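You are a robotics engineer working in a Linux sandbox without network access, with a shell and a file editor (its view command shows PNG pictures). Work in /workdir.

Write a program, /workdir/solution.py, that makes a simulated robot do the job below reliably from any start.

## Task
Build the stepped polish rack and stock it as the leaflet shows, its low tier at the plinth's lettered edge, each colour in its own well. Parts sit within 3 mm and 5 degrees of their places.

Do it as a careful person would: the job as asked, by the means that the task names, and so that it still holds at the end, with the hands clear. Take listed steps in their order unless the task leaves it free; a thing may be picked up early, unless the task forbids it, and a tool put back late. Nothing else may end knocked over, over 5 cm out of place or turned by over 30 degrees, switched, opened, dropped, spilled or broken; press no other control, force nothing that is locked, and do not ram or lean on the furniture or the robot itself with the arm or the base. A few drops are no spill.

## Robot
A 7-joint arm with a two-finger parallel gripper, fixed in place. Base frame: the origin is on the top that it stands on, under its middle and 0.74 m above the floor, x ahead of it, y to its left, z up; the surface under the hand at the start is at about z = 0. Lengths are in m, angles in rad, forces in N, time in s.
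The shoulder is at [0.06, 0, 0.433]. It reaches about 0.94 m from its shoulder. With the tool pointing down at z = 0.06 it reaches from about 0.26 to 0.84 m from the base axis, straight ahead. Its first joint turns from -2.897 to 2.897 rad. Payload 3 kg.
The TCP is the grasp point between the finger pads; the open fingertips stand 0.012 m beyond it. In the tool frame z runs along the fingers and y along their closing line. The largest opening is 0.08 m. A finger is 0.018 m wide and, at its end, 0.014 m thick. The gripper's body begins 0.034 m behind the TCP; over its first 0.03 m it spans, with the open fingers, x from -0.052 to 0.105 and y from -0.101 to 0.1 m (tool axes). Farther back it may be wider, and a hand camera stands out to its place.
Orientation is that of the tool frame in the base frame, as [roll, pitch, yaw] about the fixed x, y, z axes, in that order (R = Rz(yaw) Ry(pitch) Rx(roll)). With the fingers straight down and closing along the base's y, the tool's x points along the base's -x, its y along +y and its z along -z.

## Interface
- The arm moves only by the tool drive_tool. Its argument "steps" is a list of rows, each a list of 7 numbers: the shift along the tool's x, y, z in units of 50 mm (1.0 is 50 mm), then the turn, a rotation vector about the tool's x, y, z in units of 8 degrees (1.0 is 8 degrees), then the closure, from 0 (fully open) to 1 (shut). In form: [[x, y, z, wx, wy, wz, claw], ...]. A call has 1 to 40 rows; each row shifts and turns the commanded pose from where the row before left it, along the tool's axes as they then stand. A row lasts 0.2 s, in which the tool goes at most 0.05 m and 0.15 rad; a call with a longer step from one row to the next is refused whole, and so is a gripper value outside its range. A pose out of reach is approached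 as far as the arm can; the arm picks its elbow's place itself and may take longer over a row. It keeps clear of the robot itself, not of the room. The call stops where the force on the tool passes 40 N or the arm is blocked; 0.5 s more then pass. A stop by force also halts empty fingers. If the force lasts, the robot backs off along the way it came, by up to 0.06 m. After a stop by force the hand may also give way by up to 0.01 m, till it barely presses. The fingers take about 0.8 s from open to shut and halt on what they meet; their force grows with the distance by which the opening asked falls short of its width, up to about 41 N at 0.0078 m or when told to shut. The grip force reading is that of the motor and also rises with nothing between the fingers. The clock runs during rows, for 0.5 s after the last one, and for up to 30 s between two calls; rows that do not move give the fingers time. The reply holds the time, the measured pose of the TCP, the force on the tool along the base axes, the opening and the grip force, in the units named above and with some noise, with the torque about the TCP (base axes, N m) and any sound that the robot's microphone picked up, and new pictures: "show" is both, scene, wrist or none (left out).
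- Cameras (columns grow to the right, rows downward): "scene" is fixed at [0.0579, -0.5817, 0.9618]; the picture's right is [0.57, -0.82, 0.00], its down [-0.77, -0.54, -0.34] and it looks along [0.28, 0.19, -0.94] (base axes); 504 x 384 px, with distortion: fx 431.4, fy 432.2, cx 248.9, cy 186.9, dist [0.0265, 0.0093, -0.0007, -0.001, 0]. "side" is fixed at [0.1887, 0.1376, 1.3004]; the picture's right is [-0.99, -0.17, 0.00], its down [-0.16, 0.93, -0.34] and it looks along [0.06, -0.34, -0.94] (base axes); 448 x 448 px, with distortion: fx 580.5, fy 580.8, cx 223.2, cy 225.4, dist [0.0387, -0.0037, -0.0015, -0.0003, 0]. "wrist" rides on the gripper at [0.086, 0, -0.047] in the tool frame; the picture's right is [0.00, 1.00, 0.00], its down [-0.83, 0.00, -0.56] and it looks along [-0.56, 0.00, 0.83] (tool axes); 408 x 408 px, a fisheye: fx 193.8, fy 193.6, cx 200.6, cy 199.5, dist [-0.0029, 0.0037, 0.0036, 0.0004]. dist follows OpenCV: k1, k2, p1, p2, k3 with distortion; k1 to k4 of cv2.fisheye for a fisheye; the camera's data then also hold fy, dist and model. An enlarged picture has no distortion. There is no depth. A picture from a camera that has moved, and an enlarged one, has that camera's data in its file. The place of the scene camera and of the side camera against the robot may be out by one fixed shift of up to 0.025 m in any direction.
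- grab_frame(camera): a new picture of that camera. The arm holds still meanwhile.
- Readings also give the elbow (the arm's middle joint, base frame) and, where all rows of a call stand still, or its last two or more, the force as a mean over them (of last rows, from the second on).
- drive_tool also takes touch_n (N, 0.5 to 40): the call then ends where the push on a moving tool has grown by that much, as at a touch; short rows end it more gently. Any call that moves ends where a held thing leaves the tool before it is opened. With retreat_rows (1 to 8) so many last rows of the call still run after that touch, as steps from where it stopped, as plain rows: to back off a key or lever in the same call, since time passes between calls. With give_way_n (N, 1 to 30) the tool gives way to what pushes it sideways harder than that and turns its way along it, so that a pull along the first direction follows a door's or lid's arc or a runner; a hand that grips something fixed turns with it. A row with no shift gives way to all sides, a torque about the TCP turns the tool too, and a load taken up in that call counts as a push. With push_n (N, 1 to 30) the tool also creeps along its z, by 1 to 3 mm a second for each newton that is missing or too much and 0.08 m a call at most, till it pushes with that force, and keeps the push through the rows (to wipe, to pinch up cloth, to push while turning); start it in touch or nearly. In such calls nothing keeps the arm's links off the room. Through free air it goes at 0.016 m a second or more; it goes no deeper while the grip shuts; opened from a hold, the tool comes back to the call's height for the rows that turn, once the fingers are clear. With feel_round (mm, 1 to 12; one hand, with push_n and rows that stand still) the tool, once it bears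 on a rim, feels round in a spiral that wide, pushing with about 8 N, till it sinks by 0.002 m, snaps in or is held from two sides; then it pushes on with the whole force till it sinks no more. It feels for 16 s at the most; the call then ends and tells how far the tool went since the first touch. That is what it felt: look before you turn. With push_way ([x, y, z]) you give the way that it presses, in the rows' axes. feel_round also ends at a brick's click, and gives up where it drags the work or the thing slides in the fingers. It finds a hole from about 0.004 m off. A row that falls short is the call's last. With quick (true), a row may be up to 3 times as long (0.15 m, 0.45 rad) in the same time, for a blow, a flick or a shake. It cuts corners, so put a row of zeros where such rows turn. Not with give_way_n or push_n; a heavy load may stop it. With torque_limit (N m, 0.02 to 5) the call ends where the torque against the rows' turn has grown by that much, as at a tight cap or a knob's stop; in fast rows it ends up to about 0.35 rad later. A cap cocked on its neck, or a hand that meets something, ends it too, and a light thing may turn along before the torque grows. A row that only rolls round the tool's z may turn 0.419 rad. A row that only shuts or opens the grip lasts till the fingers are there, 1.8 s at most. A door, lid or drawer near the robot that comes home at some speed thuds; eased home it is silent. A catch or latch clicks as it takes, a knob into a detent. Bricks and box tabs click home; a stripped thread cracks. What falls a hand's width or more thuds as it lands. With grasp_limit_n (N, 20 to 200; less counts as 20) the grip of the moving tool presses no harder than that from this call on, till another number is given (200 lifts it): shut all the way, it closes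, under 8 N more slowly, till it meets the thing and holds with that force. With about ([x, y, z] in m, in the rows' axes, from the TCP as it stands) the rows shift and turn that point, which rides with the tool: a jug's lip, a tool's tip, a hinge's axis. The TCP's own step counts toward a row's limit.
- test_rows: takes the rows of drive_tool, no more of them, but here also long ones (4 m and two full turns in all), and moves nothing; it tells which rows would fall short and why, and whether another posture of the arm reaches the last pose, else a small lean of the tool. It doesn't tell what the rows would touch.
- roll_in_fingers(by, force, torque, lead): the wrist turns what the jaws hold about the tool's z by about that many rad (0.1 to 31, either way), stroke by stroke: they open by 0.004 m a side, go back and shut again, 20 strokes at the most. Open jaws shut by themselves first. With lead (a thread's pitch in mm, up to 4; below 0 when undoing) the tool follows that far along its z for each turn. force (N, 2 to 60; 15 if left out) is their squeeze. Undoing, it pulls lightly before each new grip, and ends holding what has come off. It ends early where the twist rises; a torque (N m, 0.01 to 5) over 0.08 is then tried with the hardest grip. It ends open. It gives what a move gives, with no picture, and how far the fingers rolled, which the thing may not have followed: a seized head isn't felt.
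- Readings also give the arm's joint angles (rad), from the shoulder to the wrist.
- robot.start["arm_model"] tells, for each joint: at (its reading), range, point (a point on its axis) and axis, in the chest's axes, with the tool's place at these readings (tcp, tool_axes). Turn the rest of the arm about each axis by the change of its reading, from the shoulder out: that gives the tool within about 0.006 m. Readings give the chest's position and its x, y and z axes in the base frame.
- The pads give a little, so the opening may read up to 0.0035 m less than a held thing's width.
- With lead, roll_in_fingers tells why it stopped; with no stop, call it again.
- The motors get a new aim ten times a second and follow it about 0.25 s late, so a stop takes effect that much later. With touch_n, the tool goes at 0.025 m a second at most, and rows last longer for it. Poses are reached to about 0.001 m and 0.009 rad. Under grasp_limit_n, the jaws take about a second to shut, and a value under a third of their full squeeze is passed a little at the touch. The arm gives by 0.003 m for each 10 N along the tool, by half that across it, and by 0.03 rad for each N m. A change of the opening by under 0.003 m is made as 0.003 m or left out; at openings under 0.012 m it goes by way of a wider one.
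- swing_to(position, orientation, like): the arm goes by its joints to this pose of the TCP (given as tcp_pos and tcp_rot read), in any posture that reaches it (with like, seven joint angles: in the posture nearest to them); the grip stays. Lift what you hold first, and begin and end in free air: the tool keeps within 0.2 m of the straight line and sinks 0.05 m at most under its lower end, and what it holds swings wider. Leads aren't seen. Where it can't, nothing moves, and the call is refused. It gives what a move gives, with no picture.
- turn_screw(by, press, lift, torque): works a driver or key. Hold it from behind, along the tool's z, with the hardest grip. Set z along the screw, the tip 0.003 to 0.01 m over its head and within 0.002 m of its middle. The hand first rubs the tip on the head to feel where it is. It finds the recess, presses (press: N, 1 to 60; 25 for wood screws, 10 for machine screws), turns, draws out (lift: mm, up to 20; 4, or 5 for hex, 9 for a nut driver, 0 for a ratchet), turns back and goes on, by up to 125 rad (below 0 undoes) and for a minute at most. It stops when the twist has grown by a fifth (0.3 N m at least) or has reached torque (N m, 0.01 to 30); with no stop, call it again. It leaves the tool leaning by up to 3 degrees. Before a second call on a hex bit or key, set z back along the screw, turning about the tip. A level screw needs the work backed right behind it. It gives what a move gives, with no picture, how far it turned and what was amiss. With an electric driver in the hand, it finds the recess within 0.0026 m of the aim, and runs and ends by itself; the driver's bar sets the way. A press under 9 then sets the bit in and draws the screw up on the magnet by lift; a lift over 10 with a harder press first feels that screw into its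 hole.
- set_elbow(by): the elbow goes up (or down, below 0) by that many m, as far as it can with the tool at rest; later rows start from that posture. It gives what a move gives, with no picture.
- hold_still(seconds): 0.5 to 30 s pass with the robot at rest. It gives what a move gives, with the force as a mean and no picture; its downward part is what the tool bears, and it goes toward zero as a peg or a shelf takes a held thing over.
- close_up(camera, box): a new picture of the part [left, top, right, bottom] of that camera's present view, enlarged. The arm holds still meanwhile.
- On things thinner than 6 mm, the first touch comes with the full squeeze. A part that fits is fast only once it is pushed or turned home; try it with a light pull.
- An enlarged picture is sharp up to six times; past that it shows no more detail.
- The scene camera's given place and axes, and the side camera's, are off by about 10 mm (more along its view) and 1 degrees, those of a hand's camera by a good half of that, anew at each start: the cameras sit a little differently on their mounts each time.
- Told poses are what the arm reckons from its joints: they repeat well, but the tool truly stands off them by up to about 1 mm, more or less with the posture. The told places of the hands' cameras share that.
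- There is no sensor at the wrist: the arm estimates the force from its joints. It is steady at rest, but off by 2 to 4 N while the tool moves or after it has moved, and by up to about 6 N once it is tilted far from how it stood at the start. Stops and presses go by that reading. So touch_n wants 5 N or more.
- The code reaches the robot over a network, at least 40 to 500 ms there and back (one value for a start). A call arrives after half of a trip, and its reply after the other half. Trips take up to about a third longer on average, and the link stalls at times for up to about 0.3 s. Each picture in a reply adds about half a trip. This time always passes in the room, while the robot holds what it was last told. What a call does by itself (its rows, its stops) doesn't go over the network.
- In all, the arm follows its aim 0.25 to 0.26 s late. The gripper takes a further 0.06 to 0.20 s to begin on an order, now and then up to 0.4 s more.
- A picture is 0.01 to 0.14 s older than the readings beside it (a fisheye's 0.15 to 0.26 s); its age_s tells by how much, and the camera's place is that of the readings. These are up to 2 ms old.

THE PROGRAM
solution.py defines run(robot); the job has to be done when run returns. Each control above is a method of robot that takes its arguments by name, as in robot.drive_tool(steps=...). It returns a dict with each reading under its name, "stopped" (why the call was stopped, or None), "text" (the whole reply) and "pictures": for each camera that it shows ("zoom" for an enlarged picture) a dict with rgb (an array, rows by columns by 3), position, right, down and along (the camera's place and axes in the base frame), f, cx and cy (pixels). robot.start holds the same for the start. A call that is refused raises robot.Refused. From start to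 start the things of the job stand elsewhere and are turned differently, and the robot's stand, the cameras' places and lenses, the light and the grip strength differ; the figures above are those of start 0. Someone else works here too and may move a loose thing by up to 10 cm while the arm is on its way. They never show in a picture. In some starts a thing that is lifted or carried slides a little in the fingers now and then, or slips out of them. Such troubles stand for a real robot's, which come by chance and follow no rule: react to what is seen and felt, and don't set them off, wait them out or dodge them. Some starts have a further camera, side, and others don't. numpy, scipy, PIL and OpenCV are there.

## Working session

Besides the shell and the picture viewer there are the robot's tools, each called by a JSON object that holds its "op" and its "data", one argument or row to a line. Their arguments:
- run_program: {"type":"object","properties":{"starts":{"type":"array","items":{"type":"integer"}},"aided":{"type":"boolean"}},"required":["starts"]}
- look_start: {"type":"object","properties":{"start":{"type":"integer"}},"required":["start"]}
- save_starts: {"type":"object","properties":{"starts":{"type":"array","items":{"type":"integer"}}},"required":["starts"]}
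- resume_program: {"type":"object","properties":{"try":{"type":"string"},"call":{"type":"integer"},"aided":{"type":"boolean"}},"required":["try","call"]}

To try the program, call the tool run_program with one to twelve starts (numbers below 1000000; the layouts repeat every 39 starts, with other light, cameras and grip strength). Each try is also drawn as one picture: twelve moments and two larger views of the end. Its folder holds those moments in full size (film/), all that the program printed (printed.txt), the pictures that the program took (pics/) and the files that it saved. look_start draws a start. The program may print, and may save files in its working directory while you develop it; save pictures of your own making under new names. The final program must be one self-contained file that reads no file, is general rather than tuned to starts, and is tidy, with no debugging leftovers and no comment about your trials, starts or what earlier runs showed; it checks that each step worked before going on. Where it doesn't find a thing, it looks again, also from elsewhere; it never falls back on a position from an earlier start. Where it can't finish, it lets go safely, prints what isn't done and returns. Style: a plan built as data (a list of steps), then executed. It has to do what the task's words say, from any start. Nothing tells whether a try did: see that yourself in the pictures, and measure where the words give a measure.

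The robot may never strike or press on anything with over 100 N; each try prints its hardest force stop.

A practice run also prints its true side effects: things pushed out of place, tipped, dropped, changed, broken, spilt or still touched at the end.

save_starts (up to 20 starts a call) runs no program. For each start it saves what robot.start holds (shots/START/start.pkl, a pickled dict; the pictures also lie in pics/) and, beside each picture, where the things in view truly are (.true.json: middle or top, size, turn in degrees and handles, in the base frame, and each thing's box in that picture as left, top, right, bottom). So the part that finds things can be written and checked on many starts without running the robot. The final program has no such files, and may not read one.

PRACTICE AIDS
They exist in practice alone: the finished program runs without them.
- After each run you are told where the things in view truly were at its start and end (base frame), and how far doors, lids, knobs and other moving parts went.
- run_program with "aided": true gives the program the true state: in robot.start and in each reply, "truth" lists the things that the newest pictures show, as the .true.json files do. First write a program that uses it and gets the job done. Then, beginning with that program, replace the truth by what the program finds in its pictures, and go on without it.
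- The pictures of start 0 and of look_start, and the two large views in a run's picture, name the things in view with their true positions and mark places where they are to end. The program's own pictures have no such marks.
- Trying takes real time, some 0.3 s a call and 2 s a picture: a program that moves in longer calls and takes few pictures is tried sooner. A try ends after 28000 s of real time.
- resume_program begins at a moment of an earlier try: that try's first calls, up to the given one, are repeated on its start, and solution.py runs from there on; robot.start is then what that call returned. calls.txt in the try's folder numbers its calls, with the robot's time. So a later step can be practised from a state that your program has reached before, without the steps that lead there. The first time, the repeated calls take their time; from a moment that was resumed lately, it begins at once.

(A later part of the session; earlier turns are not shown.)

{"op": "run_program", "data": {
  "starts": [211,220,229,238,247]
}}

```text
start 211: the program ran to its end; ended at 1187 s after 736 calls; force stops 0; side effects: none; picture: runs/046_start211/film.png
truly, at the start (base frame, m): rack plinth middle [0.316, -0.379, 0.01], turned -86.0 degrees; stepped side middle [0.403, -0.098, 0.066], turned 176.0 degrees; stepped side middle [0.453, -0.101, 0.066], turned 176.0 degrees; rack tier middle [0.202, -0.085, 0.016], turned -94.0 degrees; guard rail middle [0.38, -0.63, 0.026], turned -90.0 degrees; gel polish middle [0.092, -0.561, 0.034], turned 75.0 degrees; gel polish middle [0.346, -0.718, 0.042], turned 136.0 degrees; gel polish middle [0.272, -0.551, 0.042], turned 110.0 degrees; rack tier middle [0.275, -0.09, 0.016], turned -94.0 degrees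; guard rail middle [0.415, -0.63, 0.026], turned -90.0 degrees; gel polish middle [0.265, -0.696, 0.042], turned -90.0 degrees; gel polish middle [0.207, -0.564, 0.042], turned -90.0 degrees; gel polish middle [0.31, -0.666, 0.042], turned 154.0 degrees; rack tier middle [0.349, -0.095, 0.016], turned -94.0 degrees; guard rail middle [0.45, -0.63, 0.026], turned -90.0 degrees; gel polish middle [0.265, -0.63, 0.042], turned -90.0 degrees
truly, at the end (base frame, m): rack plinth middle [0.316, -0.379, 0.01], turned -86.0 degrees; stepped side middle [0.31, -0.295, 0.065], turned -86.0 degrees; stepped side middle [0.323, -0.464, 0.065], turned -86.0 degrees; rack tier middle [0.366, -0.376, 0.118], turned -86.0 degrees; guard rail middle [0.301, -0.381, 0.098], turned -86.0 degrees; gel polish middle [0.268, -0.337, 0.079], turned -100.0 degrees; gel polish middle [0.272, -0.384, 0.079], turned 99.0 degrees; gel polish middle [0.275, -0.43, 0.079], turned -155.0 degrees; rack tier middle [0.317, -0.379, 0.084], turned -85.0 degrees; guard rail middle [0.252, -0.385, 0.063], turned -85.0 degrees; gel polish middle [0.318, -0.332, 0.114], turned 39.0 degrees; gel polish middle [0.322, -0.38, 0.114], turned -56.0 degrees; gel polish middle [0.325, -0.426, 0.114], turned 173.0 degrees; rack tier middle [0.267, -0.384, 0.049], turned -85.0 degrees; guard rail middle [0.35, -0.378, 0.133], turned -86.0 degrees; gel polish middle [0.366, -0.33, 0.149], turned -116.0 degrees
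middle tier: the part slipped out of the fingers
The rack is built and stocked.

start 220: the program ran to its end; ended at 1213 s after 686 calls; force stops 0; side effects: none; picture: runs/046_start220/film.png
truly, at the start (base frame, m): rack plinth middle [0.335, -0.369, 0.01], turned -83.0 degrees; stepped side middle [0.405, -0.09, 0.066], turned -180.0 degrees; stepped side middle [0.455, -0.09, 0.066], turned -180.0 degrees; rack tier middle [0.203, -0.09, 0.016], turned -90.0 degrees; guard rail middle [0.38, -0.63, 0.026], turned -90.0 degrees; gel polish middle [0.093, -0.58, 0.034], turned 47.0 degrees; gel polish middle [0.323, -0.696, 0.042], turned -90.0 degrees; gel polish middle [0.256, -0.575, 0.042], turned 173.0 degrees; rack tier middle [0.277, -0.09, 0.016], turned -90.0 degrees; guard rail middle [0.415, -0.63, 0.026], turned -90.0 degrees; gel polish middle [0.265, -0.696, 0.042], turned -90.0 degrees; gel polish middle [0.207, -0.564, 0.042], turned -90.0 degrees; gel polish middle [0.323, -0.63, 0.042], turned -90.0 degrees; rack tier middle [0.351, -0.09, 0.016], turned -90.0 degrees; guard rail middle [0.45, -0.63, 0.026], turned -90.0 degrees; gel polish middle [0.275, -0.629, 0.042], turned -163.0 degrees
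truly, at the end (base frame, m): rack plinth middle [0.335, -0.369, 0.01], turned -83.0 degrees; stepped side middle [0.324, -0.285, 0.065], turned -83.0 degrees; stepped side middle [0.346, -0.453, 0.065], turned -83.0 degrees; rack tier middle [0.385, -0.363, 0.118], turned -83.0 degrees; guard rail middle [0.319, -0.371, 0.098], turned -83.0 degrees; gel polish middle [0.285, -0.329, 0.079], turned 59.0 degrees; gel polish middle [0.29, -0.375, 0.079], turned -31.0 degrees; gel polish middle [0.296, -0.422, 0.079], turned -115.0 degrees; rack tier middle [0.335, -0.369, 0.084], turned -83.0 degrees; guard rail middle [0.27, -0.377, 0.063], turned 97.0 degrees; gel polish middle [0.333, -0.323, 0.114], turned -19.0 degrees; gel polish middle [0.338, -0.37, 0.114], turned -53.0 degrees; gel polish middle [0.345, -0.416, 0.114], turned -44.0 degrees; rack tier middle [0.286, -0.375, 0.049], turned -83.0 degrees; guard rail middle [0.369, -0.364, 0.133], turned -83.0 degrees; gel polish middle [0.383, -0.316, 0.149], turned -62.0 degrees
right side: the part slipped out of the fingers
red bottle: the part slipped out of the fingers
orange bottle: the part slipped out of the fingers
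yellow bottle: the part slipped out of the fingers
The rack is built and stocked.

start 229: the program ran to its end; ended at 784 s after 554 calls; force stops 0; side effects: none; picture: runs/046_start229/film.png
truly, at the start (base frame, m): rack plinth middle [0.322, -0.253, 0.01], turned -91.0 degrees; stepped side middle [0.405, -0.003, 0.066], turned 179.0 degrees; stepped side middle [0.455, -0.004, 0.066], turned 179.0 degrees; rack tier middle [0.203, 0.001, 0.016], turned -91.0 degrees; guard rail middle [0.383, -0.547, 0.026], turned -91.0 degrees; gel polish middle [0.197, -0.563, 0.042], turned 124.0 degrees; gel polish middle [0.325, -0.612, 0.042], turned -91.0 degrees; gel polish middle [0.257, -0.464, 0.042], turned 179.0 degrees; rack tier middle [0.277, 0.0, 0.016], turned -91.0 degrees; guard rail middle [0.418, -0.548, 0.026], turned -91.0 degrees; gel polish middle [0.267, -0.61, 0.042], turned -91.0 degrees; gel polish middle [0.212, -0.477, 0.042], turned -91.0 degrees; gel polish middle [0.326, -0.546, 0.042], turned -91.0 degrees; rack tier middle [0.351, -0.002, 0.016], turned -91.0 degrees; guard rail middle [0.453, -0.548, 0.026], turned -91.0 degrees; gel polish middle [0.261, -0.534, 0.042], turned 18.0 degrees
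truly, at the end (base frame, m): rack plinth middle [0.322, -0.253, 0.01], turned -91.0 degrees; stepped side middle [0.324, -0.168, 0.065], turned -91.0 degrees; stepped side middle [0.321, -0.338, 0.065], turned -91.0 degrees; rack tier middle [0.373, -0.254, 0.118], turned -91.0 degrees; guard rail middle [0.257, -0.252, 0.063], turned 89.0 degrees; gel polish middle [0.277, -0.205, 0.079], turned 49.0 degrees; gel polish middle [0.276, -0.252, 0.079], turned -1.0 degrees; gel polish middle [0.276, -0.299, 0.079], turned -168.0 degrees; rack tier middle [0.322, -0.253, 0.084], turned -91.0 degrees; guard rail middle [0.306, -0.253, 0.098], turned -91.0 degrees; gel polish middle [0.326, -0.207, 0.114], turned -1.0 degrees; gel polish middle [0.326, -0.254, 0.114], turned 14.0 degrees; gel polish middle [0.325, -0.3, 0.114], turned -2.0 degrees; rack tier middle [0.272, -0.252, 0.049], turned -91.0 degrees; guard rail middle [0.357, -0.254, 0.133], turned -91.0 degrees; gel polish middle [0.378, -0.207, 0.149], turned 94.0 degrees
The rack is built and stocked.

start 238: the program ran to its end; ended at 1147 s after 658 calls; force stops 0; side effects: none; picture: runs/046_start238/film.png
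truly, at the start (base frame, m): rack plinth middle [0.326, -0.209, 0.01], turned 75.0 degrees; stepped side middle [0.405, 0.06, 0.066], turned -180.0 degrees; stepped side middle [0.455, 0.06, 0.066], turned -180.0 degrees; rack tier middle [0.203, 0.06, 0.016], turned -90.0 degrees; guard rail middle [0.387, -0.491, 0.026], turned -91.0 degrees; gel polish middle [0.135, -0.465, 0.034], turned -38.0 degrees; gel polish middle [0.298, -0.556, 0.042], turned -4.0 degrees; gel polish middle [0.273, -0.423, 0.042], turned -91.0 degrees; rack tier middle [0.277, 0.06, 0.016], turned -90.0 degrees; guard rail middle [0.422, -0.491, 0.026], turned -91.0 degrees; gel polish middle [0.253, -0.561, 0.042], turned -14.0 degrees; gel polish middle [0.215, -0.422, 0.042], turned -91.0 degrees; gel polish middle [0.356, -0.498, 0.042], turned 85.0 degrees; rack tier middle [0.351, 0.06, 0.016], turned -90.0 degrees; guard rail middle [0.457, -0.492, 0.026], turned -91.0 degrees; gel polish middle [0.231, -0.484, 0.042], turned -160.0 degrees
truly, at the end (base frame, m): rack plinth middle [0.326, -0.209, 0.01], turned 76.0 degrees; stepped side middle [0.305, -0.292, 0.065], turned 76.0 degrees; stepped side middle [0.347, -0.127, 0.065], turned 76.0 degrees; rack tier middle [0.278, -0.197, 0.118], turned 76.0 degrees; guard rail middle [0.342, -0.213, 0.098], turned -105.0 degrees; gel polish middle [0.36, -0.267, 0.079], turned 142.0 degrees; gel polish middle [0.372, -0.222, 0.079], turned 163.0 degrees; gel polish middle [0.383, -0.176, 0.079], turned -59.0 degrees; rack tier middle [0.375, -0.222, 0.049], turned 76.0 degrees; guard rail middle [0.39, -0.226, 0.063], turned -105.0 degrees; gel polish middle [0.309, -0.253, 0.114], turned -88.0 degrees; gel polish middle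 [0.322, -0.208, 0.114], turned 2.0 degrees; gel polish middle [0.335, -0.162, 0.114], turned -19.0 degrees; rack tier middle [0.326, -0.209, 0.084], turned 75.0 degrees; guard rail middle [0.293, -0.201, 0.133], turned -104.0 degrees; gel polish middle [0.263, -0.241, 0.149], turned -128.0 degrees
The rack is built and stocked.

start 247: the program ran to its end; ended at 830 s after 536 calls; force stops 0; side effects: none; picture: runs/046_start247/film.png
truly, at the start (base frame, m): rack plinth middle [0.306, -0.321, 0.01], turned -85.0 degrees; stepped side middle [0.393, -0.041, 0.066], turned -177.0 degrees; stepped side middle [0.443, -0.038, 0.066], turned -177.0 degrees; rack tier middle [0.192, -0.053, 0.016], turned -87.0 degrees; guard rail middle [0.38, -0.58, 0.026], turned -90.0 degrees; gel polish middle [0.087, -0.501, 0.034], turned -60.0 degrees; gel polish middle [0.341, -0.653, 0.042], turned 138.0 degrees; gel polish middle [0.265, -0.514, 0.042], turned -90.0 degrees; rack tier middle [0.266, -0.048, 0.016], turned -87.0 degrees; guard rail middle [0.415, -0.58, 0.026], turned -90.0 degrees; gel polish middle [0.265, -0.646, 0.042], turned -90.0 degrees; gel polish middle [0.207, -0.514, 0.042], turned -90.0 degrees; gel polish middle [0.345, -0.565, 0.042], turned 116.0 degrees; rack tier middle [0.34, -0.044, 0.016], turned -87.0 degrees; guard rail middle [0.45, -0.58, 0.026], turned -90.0 degrees; gel polish middle [0.265, -0.58, 0.042], turned -90.0 degrees
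truly, at the end (base frame, m): rack plinth middle [0.306, -0.321, 0.01], turned -85.0 degrees; stepped side middle [0.299, -0.236, 0.065], turned -85.0 degrees; stepped side middle [0.313, -0.406, 0.065], turned -85.0 degrees; rack tier middle [0.355, -0.318, 0.118], turned -85.0 degrees; guard rail middle [0.289, -0.323, 0.098], turned -85.0 degrees; gel polish middle [0.255, -0.279, 0.079], turned -100.0 degrees; gel polish middle [0.259, -0.325, 0.079], turned -155.0 degrees; gel polish middle [0.263, -0.372, 0.079], turned -102.0 degrees; rack tier middle [0.305, -0.322, 0.084], turned -85.0 degrees; guard rail middle [0.24, -0.326, 0.063], turned 95.0 degrees; gel polish middle [0.305, -0.275, 0.114], turned -39.0 degrees; gel polish middle [0.309, -0.321, 0.114], turned -57.0 degrees; gel polish middle [0.312, -0.369, 0.114], turned 136.0 degrees; rack tier middle [0.256, -0.325, 0.049], turned -85.0 degrees; guard rail middle [0.34, -0.319, 0.133], turned -85.0 degrees; gel polish middle [0.355, -0.271, 0.149], turned -23.0 degrees
The rack is built and stocked.
```

View /workdir/runs/046_start211/film.png

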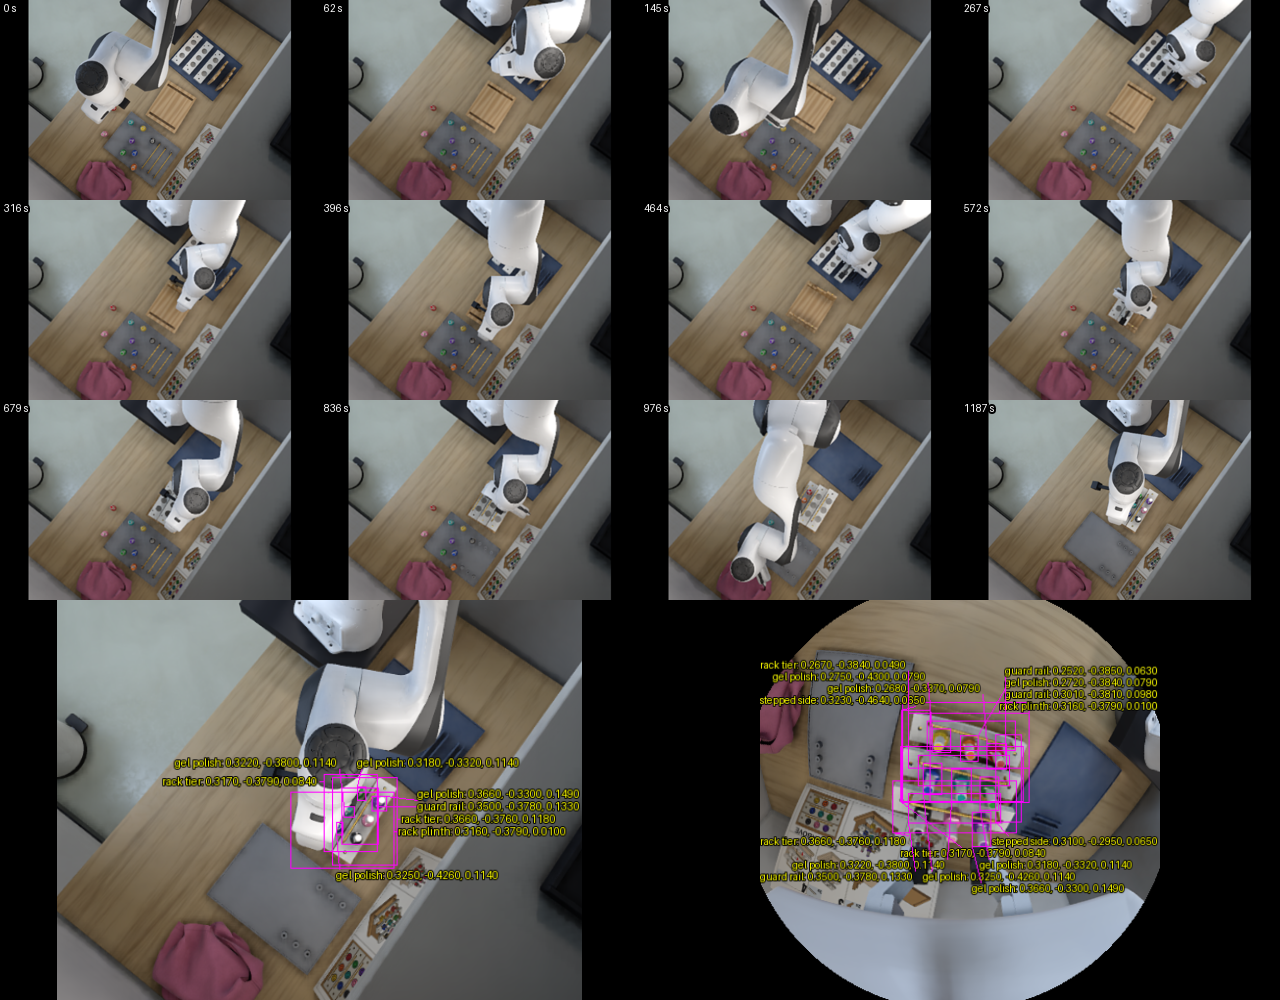

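```bash
cd /workdir; ls runs/046_start211 runs/046_start211/film; ls runs/046_start211/pics | tail -8; tail -5 runs/046_start211/calls.txt
```

```text
runs/046_start211:
calls.txt
film
film.png
pics
printed.txt
solution.py

runs/046_start211/film:
00_0s.png
01_62s.png
02_145s.png
03_267s.png
04_316s.png
05_396s.png
06_464s.png
07_572s.png
08_679s.png
09_836s.png
10_976s.png
11_1187s.png
768_wrist.json
768_wrist.png
769_zoom.json
769_zoom.png
772_wrist.json
772_wrist.png
773_zoom.json
773_zoom.png
730 1180.1 s swing_to
731 1181.3 s hold_still
732 1181.5 s grab_frame
733 1181.9 s close_up
734 1186.5 s drive_tool
```

```bash
cd /workdir && cat > dev/ends.py <<'E'
import sys,glob,cv2,numpy as np
rows=[]
for d in sorted(glob.glob('/workdir/runs/%s_*'%sys.argv[1])):
    z=sorted(glob.glob(d+'/pics/*_zoom.png'),key=lambda p:int(p.split('/')[-1].split('_')[0]))[-2:]
    w=sorted(glob.glob(d+'/pics/*_wrist.png'),key=lambda p:int(p.split('/')[-1].split('_')[0]))[-1:]
    col=np.vstack([cv2.resize(cv2.imread(p),(380,380)) for p in z+w])
    cv2.putText(col,d.split('_')[-1],(5,20),0,.7,(0,255,255),2); rows.append(col)
cv2.imwrite('/workdir/dev/ends_%s.png'%sys.argv[1],np.hstack(rows))
E
python3 dev/ends.py 046; ls runs/046_start211/../ | tail -3; ls runs/046_start211/*.json runs/*.txt 2>/dev/null | head
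```

```text
046_start229
046_start238
046_start247
```

View /workdir/dev/ends_046.png

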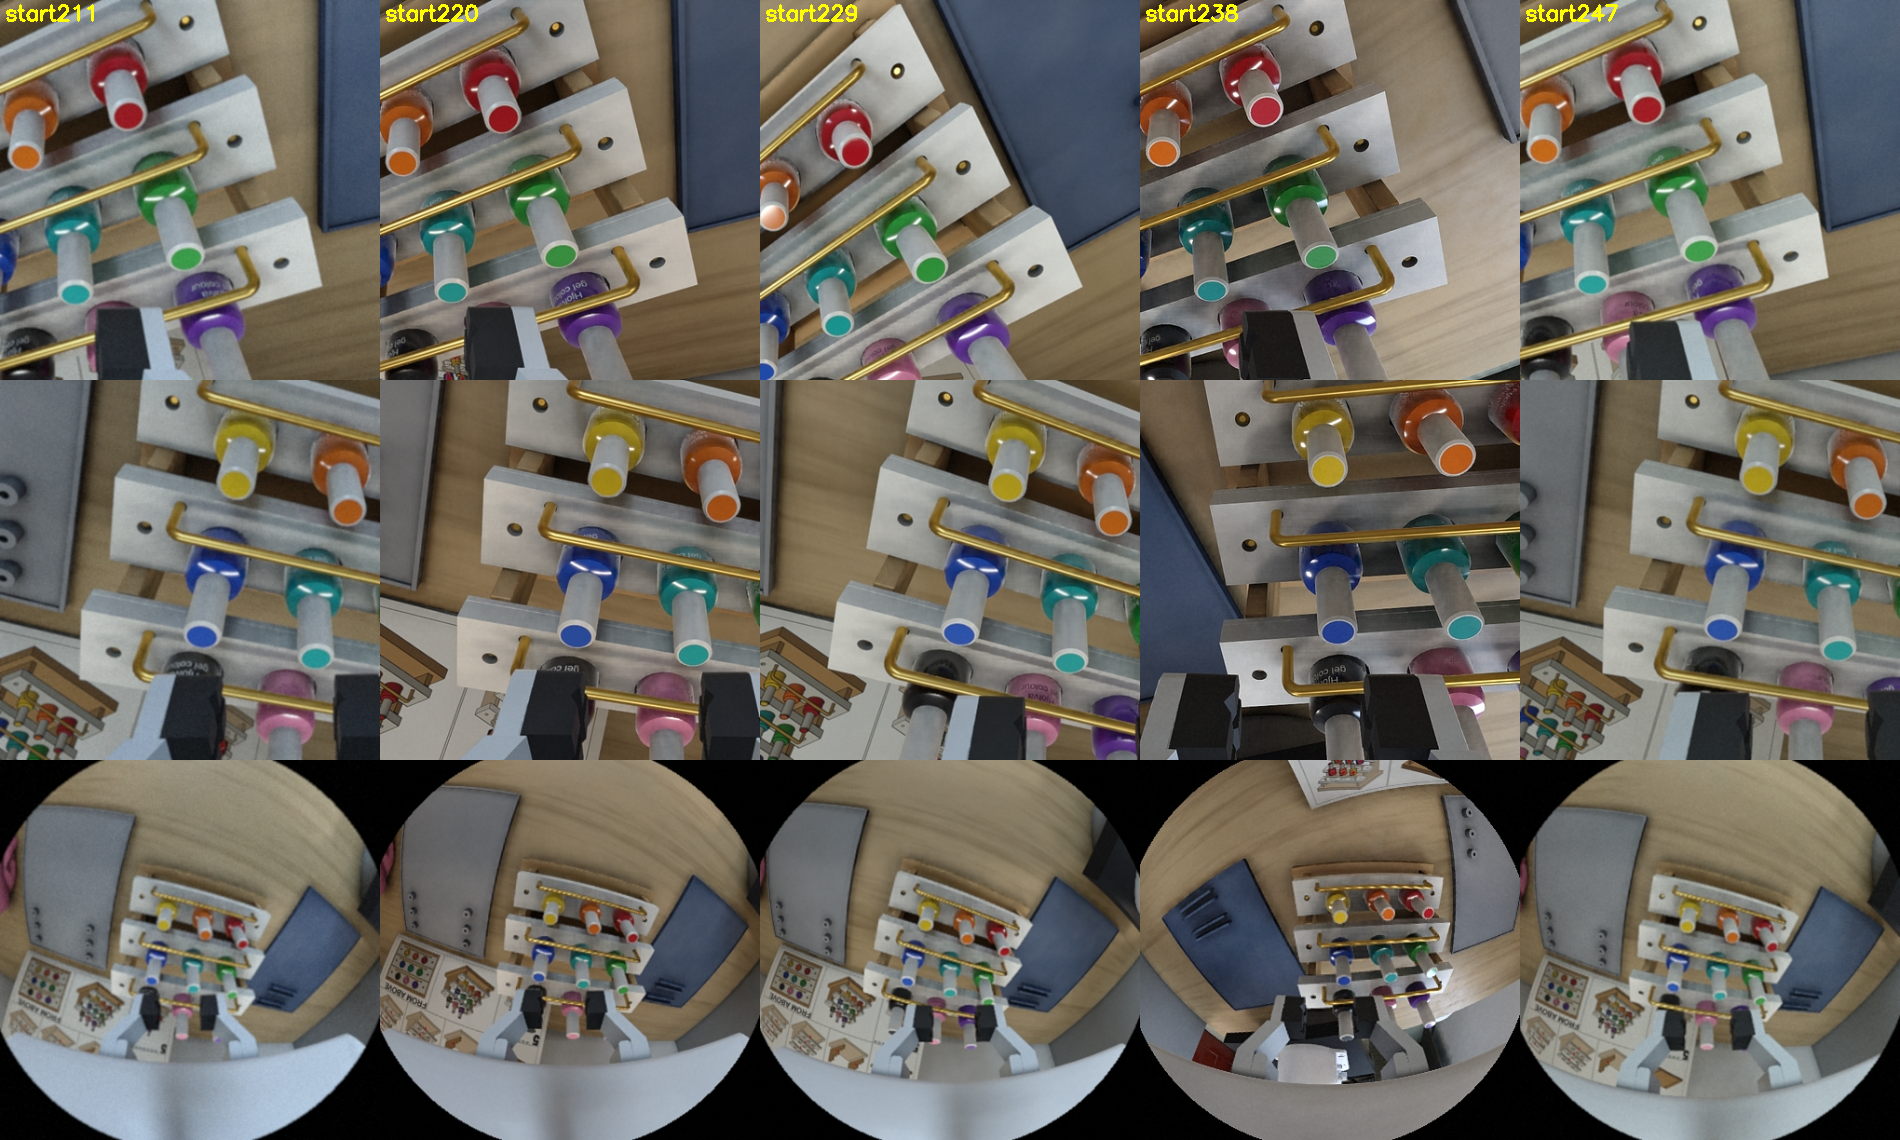

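{"op": "run_program", "data": {
  "starts": [256,265,274,283,292]
}}

```text
start 256: the program ran to its end; ended at 746 s after 538 calls; force stops 0; side effects: none; picture: runs/047_start256/film.png
truly, at the start (base frame, m): rack plinth middle [0.354, -0.26, 0.01], turned -10.0 degrees; stepped side middle [0.405, 0.01, 0.066], turned -180.0 degrees; stepped side middle [0.455, 0.01, 0.066], turned -180.0 degrees; rack tier middle [0.203, 0.01, 0.016], turned -90.0 degrees; guard rail middle [0.38, -0.53, 0.026], turned -90.0 degrees; gel polish middle [0.062, -0.481, 0.034], turned 141.0 degrees; gel polish middle [0.323, -0.596, 0.042], turned -90.0 degrees; gel polish middle [0.276, -0.455, 0.042], turned 136.0 degrees; rack tier middle [0.277, 0.01, 0.016], turned -90.0 degrees; guard rail middle [0.415, -0.53, 0.026], turned -90.0 degrees; gel polish middle [0.265, -0.596, 0.042], turned -90.0 degrees; gel polish middle [0.224, -0.467, 0.042], turned 128.0 degrees; gel polish middle [0.323, -0.551, 0.042], turned 107.0 degrees; rack tier middle [0.351, 0.01, 0.016], turned -90.0 degrees; guard rail middle [0.45, -0.53, 0.026], turned -90.0 degrees; gel polish middle [0.265, -0.53, 0.042], turned -90.0 degrees
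truly, at the end (base frame, m): rack plinth middle [0.354, -0.26, 0.01], turned -10.0 degrees; stepped side middle [0.27, -0.245, 0.065], turned -10.0 degrees; stepped side middle [0.438, -0.274, 0.065], turned -10.0 degrees; rack tier middle [0.363, -0.21, 0.118], turned -10.0 degrees; guard rail middle [0.351, -0.275, 0.098], turned -9.0 degrees; gel polish middle [0.3, -0.297, 0.079], turned -34.0 degrees; gel polish middle [0.347, -0.305, 0.079], turned -71.0 degrees; gel polish middle [0.393, -0.313, 0.079], turned -113.0 degrees; rack tier middle [0.354, -0.259, 0.084], turned -10.0 degrees; guard rail middle [0.36, -0.225, 0.133], turned -10.0 degrees; gel polish middle [0.309, -0.247, 0.114], turned -58.0 degrees; gel polish middle [0.355, -0.255, 0.114], turned 165.0 degrees; gel polish middle [0.401, -0.263, 0.114], turned -174.0 degrees; rack tier middle [0.346, -0.309, 0.049], turned -10.0 degrees; guard rail middle [0.343, -0.324, 0.063], turned -10.0 degrees; gel polish middle [0.318, -0.198, 0.149], turned -11.0 degrees
The rack is built and stocked.

start 265: the program ran to its end; ended at 1094 s after 705 calls; force stops 0; side effects: none; picture: runs/047_start265/film.png
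truly, at the start (base frame, m): rack plinth middle [0.327, -0.293, 0.01], turned -89.0 degrees; stepped side middle [0.395, -0.003, 0.066], turned 177.0 degrees; stepped side middle [0.445, -0.005, 0.066], turned 177.0 degrees; rack tier middle [0.194, 0.009, 0.016], turned -93.0 degrees; guard rail middle [0.38, -0.53, 0.026], turned -90.0 degrees; gel polish middle [0.041, -0.527, 0.034], turned -37.0 degrees; gel polish middle [0.324, -0.62, 0.042], turned 18.0 degrees; gel polish middle [0.265, -0.464, 0.042], turned -90.0 degrees; rack tier middle [0.268, 0.004, 0.016], turned -93.0 degrees; guard rail middle [0.415, -0.53, 0.026], turned -90.0 degrees; gel polish middle [0.234, -0.577, 0.042], turned -153.0 degrees; gel polish middle [0.142, -0.477, 0.034], turned 60.0 degrees; gel polish middle [0.323, -0.53, 0.042], turned -90.0 degrees; rack tier middle [0.341, 0.0, 0.016], turned -93.0 degrees; guard rail middle [0.45, -0.53, 0.026], turned -90.0 degrees; gel polish middle [0.265, -0.53, 0.042], turned -90.0 degrees
truly, at the end (base frame, m): rack plinth middle [0.327, -0.293, 0.01], turned -89.0 degrees; stepped side middle [0.326, -0.208, 0.065], turned -89.0 degrees; stepped side middle [0.329, -0.378, 0.065], turned -89.0 degrees; rack tier middle [0.378, -0.293, 0.118], turned -89.0 degrees; guard rail middle [0.262, -0.295, 0.063], turned 91.0 degrees; gel polish middle [0.28, -0.248, 0.079], turned -82.0 degrees; gel polish middle [0.281, -0.295, 0.079], turned 135.0 degrees; gel polish middle [0.282, -0.342, 0.079], turned 2.0 degrees; rack tier middle [0.327, -0.294, 0.084], turned -89.0 degrees; guard rail middle [0.311, -0.295, 0.098], turned -89.0 degrees; gel polish middle [0.33, -0.247, 0.114], turned -155.0 degrees; gel polish middle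 [0.33, -0.293, 0.114], turned 166.0 degrees; gel polish middle [0.331, -0.341, 0.114], turned -29.0 degrees; rack tier middle [0.277, -0.294, 0.049], turned -89.0 degrees; guard rail middle [0.362, -0.294, 0.133], turned -89.0 degrees; gel polish middle [0.38, -0.246, 0.149], turned -42.0 degrees
right side: the part slipped out of the fingers
middle tier: the part slipped out of the fingers
middle tier: the fingers did not meet the part
middle tier: the part had to be dragged to where it can be taken
blue bottle: the part slipped out of the fingers
The rack is built and stocked.

start 274: the program ran to its end; ended at 835 s after 604 calls; force stops 0; side effects: none; picture: runs/047_start274/film.png
truly, at the start (base frame, m): rack plinth middle [0.312, -0.124, 0.01], turned -86.0 degrees; stepped side middle [0.394, 0.156, 0.066], turned 166.0 degrees; stepped side middle [0.442, 0.143, 0.066], turned 166.0 degrees; rack tier middle [0.198, 0.206, 0.016], turned -104.0 degrees; guard rail middle [0.38, -0.38, 0.026], turned -90.0 degrees; gel polish middle [0.207, -0.38, 0.042], turned -90.0 degrees; gel polish middle [0.323, -0.427, 0.042], turned 151.0 degrees; gel polish middle [0.238, -0.326, 0.042], turned 129.0 degrees; rack tier middle [0.27, 0.188, 0.016], turned -104.0 degrees; guard rail middle [0.415, -0.38, 0.026], turned -90.0 degrees; gel polish middle [0.265, -0.446, 0.042], turned -90.0 degrees; gel polish middle [0.109, -0.318, 0.034], turned -65.0 degrees; gel polish middle [0.323, -0.38, 0.042], turned -90.0 degrees; rack tier middle [0.342, 0.169, 0.016], turned -104.0 degrees; guard rail middle [0.45, -0.38, 0.026], turned -90.0 degrees; gel polish middle [0.265, -0.38, 0.042], turned -90.0 degrees
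truly, at the end (base frame, m): rack plinth middle [0.333, -0.122, 0.01], turned -86.0 degrees; stepped side middle [0.34, -0.207, 0.065], turned -86.0 degrees; stepped side middle [0.328, -0.038, 0.065], turned -86.0 degrees; rack tier middle [0.384, -0.119, 0.118], turned -86.0 degrees; guard rail middle [0.269, -0.127, 0.063], turned 94.0 degrees; gel polish middle [0.285, -0.078, 0.079], turned -130.0 degrees; gel polish middle [0.288, -0.126, 0.079], turned 124.0 degrees; gel polish middle [0.292, -0.172, 0.079], turned 92.0 degrees; rack tier middle [0.334, -0.123, 0.084], turned -86.0 degrees; guard rail middle [0.318, -0.125, 0.098], turned -86.0 degrees; gel polish middle [0.334, -0.076, 0.114], turned -175.0 degrees; gel polish middle [0.337, -0.123, 0.114], turned 50.0 degrees; gel polish middle [0.34, -0.17, 0.114], turned -45.0 degrees; rack tier middle [0.284, -0.126, 0.049], turned -86.0 degrees; guard rail middle [0.368, -0.12, 0.133], turned -86.0 degrees; gel polish middle [0.384, -0.071, 0.149], turned 3.0 degrees
low tier: the part slipped out of the fingers
The rack is built and stocked.

start 283: the program ran to its end; ended at 3669 s after 3225 calls; force stops 8, the hardest at 56 N; side effects: none; picture: runs/047_start283/film.png
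truly, at the start (base frame, m): rack plinth middle [0.248, 0.222, 0.01], turned -48.0 degrees; stepped side middle [0.11, 0.458, 0.066], turned -137.0 degrees; stepped side middle [0.147, 0.492, 0.066], turned -137.0 degrees; rack tier middle [-0.038, 0.321, 0.016], turned -47.0 degrees; guard rail middle [0.456, 0.066, 0.026], turned -41.0 degrees; gel polish middle [0.342, -0.064, 0.042], turned -41.0 degrees; gel polish middle [0.468, -0.021, 0.042], turned -41.0 degrees; gel polish middle [0.354, -0.01, 0.042], turned 150.0 degrees; rack tier middle [0.016, 0.371, 0.016], turned -47.0 degrees; guard rail middle [0.479, 0.092, 0.026], turned -41.0 degrees; gel polish middle [0.429, -0.064, 0.042], turned -41.0 degrees; gel polish middle [0.281, -0.129, 0.034], turned 125.0 degrees; gel polish middle [0.418, 0.023, 0.042], turned -41.0 degrees; rack tier middle [0.07, 0.421, 0.016], turned -47.0 degrees; guard rail middle [0.502, 0.118, 0.026], turned -41.0 degrees; gel polish middle [0.391, -0.035, 0.042], turned -129.0 degrees
truly, at the end (base frame, m): rack plinth middle [0.258, 0.23, 0.01], turned -48.0 degrees; stepped side middle [0.201, 0.294, 0.065], turned -48.0 degrees; stepped side middle [0.315, 0.168, 0.065], turned -48.0 degrees; rack tier middle [0.259, 0.231, 0.083], turned -48.0 degrees; guard rail middle [0.246, 0.219, 0.098], turned -48.0 degrees; gel polish middle [0.191, 0.234, 0.079], turned 16.0 degrees; gel polish middle [0.222, 0.199, 0.079], turned 31.0 degrees; gel polish middle [0.254, 0.165, 0.079], turned -133.0 degrees; rack tier middle [0.296, 0.264, 0.118], turned -48.0 degrees; guard rail middle [0.207, 0.185, 0.063], turned 132.0 degrees; gel polish middle [0.231, 0.269, 0.114], turned 3.0 degrees; gel polish middle [0.261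, 0.233, 0.114], turned -165.0 degrees; gel polish middle [0.294, 0.199, 0.114], turned 0.0 degrees; rack tier middle [0.22, 0.197, 0.049], turned -48.0 degrees; guard rail middle [0.285, 0.254, 0.133], turned 132.0 degrees; gel polish middle [0.268, 0.302, 0.149], turned -45.0 degrees
left side: the part does not go in
left side: the part does not go in
left side: the part does not go in
right side: the part does not go in
low tier: the part has slid in the fingers
low tier: the arm falls short (stopped in row 6: the force on the tool passed its limit at 40 N (the readings are from after the stop); the commanded pose is now the measured one)
low tier: the arm falls short (stopped in row 13: the force on the tool passed its limit at 40 N (the readings are from after the stop); the commanded pose is now the measured one)
low tier: the arm falls short (stopped in row 5: the force on the tool passed its limit at 40 N (the readings are from after the stop); the commanded pose is now the measured one)
low tier: the arm falls short (stopped in row 5: the force on the tool passed its limit at 40 N (the readings are from after the stop); the commanded pose is now the measured one)
low tier: the arm falls short (stopped in row 6: the force on the tool passed its limit at 56 N (the readings are from after the stop); the commanded pose is now the measured one)
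low tier: there is no clear way for the arm
low tier: the part has slid in the fingers
low tier: the arm falls short (stopped in row 6: the force on the tool passed its limit at 40 N (the readings are from after the stop); the commanded pose is now the measured one)
low tier: the arm falls short (stopped in row 15: the force on the tool passed its limit at 40 N (the readings are from after the stop); the commanded pose is now the measured one)
low tier: the part has slid in the fingers
low tier: the arm falls short (stopped in row 6: the force on the tool passed its limit at 40 N (the readings are from after the stop); the commanded pose is now the measured one)
low tier: there is no clear way for the arm
rail of the middle tier: the part does not go in
rail of the middle tier: the part does not go in
rail of the top tier: the part does not go in
rail of the top tier: the part does not go in
rail of the top tier: the part does not go in
rail of the top tier: the part does not go in
green bottle: the part does not go in
green bottle: the part does not go in
green bottle: the part does not go in
green bottle: the part does not go in
green bottle: the part does not go in
green bottle: the part does not go in
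The rack is built and stocked.

start 292: the program ran to its end; ended at 705 s after 520 calls; force stops 0; side effects: none; picture: runs/047_start292/film.png
truly, at the start (base frame, m): rack plinth middle [0.317, -0.313, 0.01], turned -102.0 degrees; stepped side middle [0.405, -0.04, 0.066], turned -180.0 degrees; stepped side middle [0.455, -0.04, 0.066], turned -180.0 degrees; rack tier middle [0.203, -0.04, 0.016], turned -90.0 degrees; guard rail middle [0.374, -0.574, 0.026], turned -87.0 degrees; gel polish middle [0.114, -0.518, 0.034], turned 115.0 degrees; gel polish middle [0.284, -0.668, 0.042], turned -57.0 degrees; gel polish middle [0.256, -0.513, 0.042], turned -87.0 degrees; rack tier middle [0.277, -0.04, 0.016], turned -90.0 degrees; guard rail middle [0.409, -0.572, 0.026], turned -87.0 degrees; gel polish middle [0.254, -0.622, 0.042], turned 98.0 degrees; gel polish middle [0.199, -0.516, 0.042], turned -87.0 degrees; gel polish middle [0.34, -0.571, 0.042], turned -22.0 degrees; rack tier middle [0.351, -0.04, 0.016], turned -90.0 degrees; guard rail middle [0.444, -0.571, 0.026], turned -87.0 degrees; gel polish middle [0.224, -0.575, 0.042], turned -77.0 degrees
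truly, at the end (base frame, m): rack plinth middle [0.317, -0.313, 0.01], turned -102.0 degrees; stepped side middle [0.336, -0.23, 0.065], turned -102.0 degrees; stepped side middle [0.3, -0.396, 0.065], turned -102.0 degrees; rack tier middle [0.366, -0.324, 0.118], turned -102.0 degrees; guard rail middle [0.303, -0.31, 0.098], turned -102.0 degrees; gel polish middle [0.282, -0.259, 0.079], turned -76.0 degrees; gel polish middle [0.273, -0.305, 0.079], turned 37.0 degrees; gel polish middle [0.263, -0.351, 0.079], turned -115.0 degrees; rack tier middle [0.318, -0.313, 0.084], turned -102.0 degrees; guard rail middle [0.253, -0.3, 0.063], turned 78.0 degrees; gel polish middle [0.332, -0.268, 0.114], turned 116.0 degrees; gel polish middle [0.322, -0.315, 0.114], turned 7.0 degrees; gel polish middle [0.312, -0.36, 0.114], turned 58.0 degrees; rack tier middle [0.269, -0.304, 0.049], turned -102.0 degrees; guard rail middle [0.35, -0.32, 0.133], turned -102.0 degrees; gel polish middle [0.379, -0.28, 0.149], turned 17.0 degrees
The rack is built and stocked.
```

```bash
cd /workdir && python3 dev/ends.py 047; cmp solution.py dev/final_046.py && echo same; grep -n -i "stop" runs/047_start283/calls.txt | head -20; sed -n 1,3p runs/047_start283/calls.txt
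```

```text
same
1 2.1 s swing_to
2 3.3 s hold_still
3 3.5 s grab_frame
```

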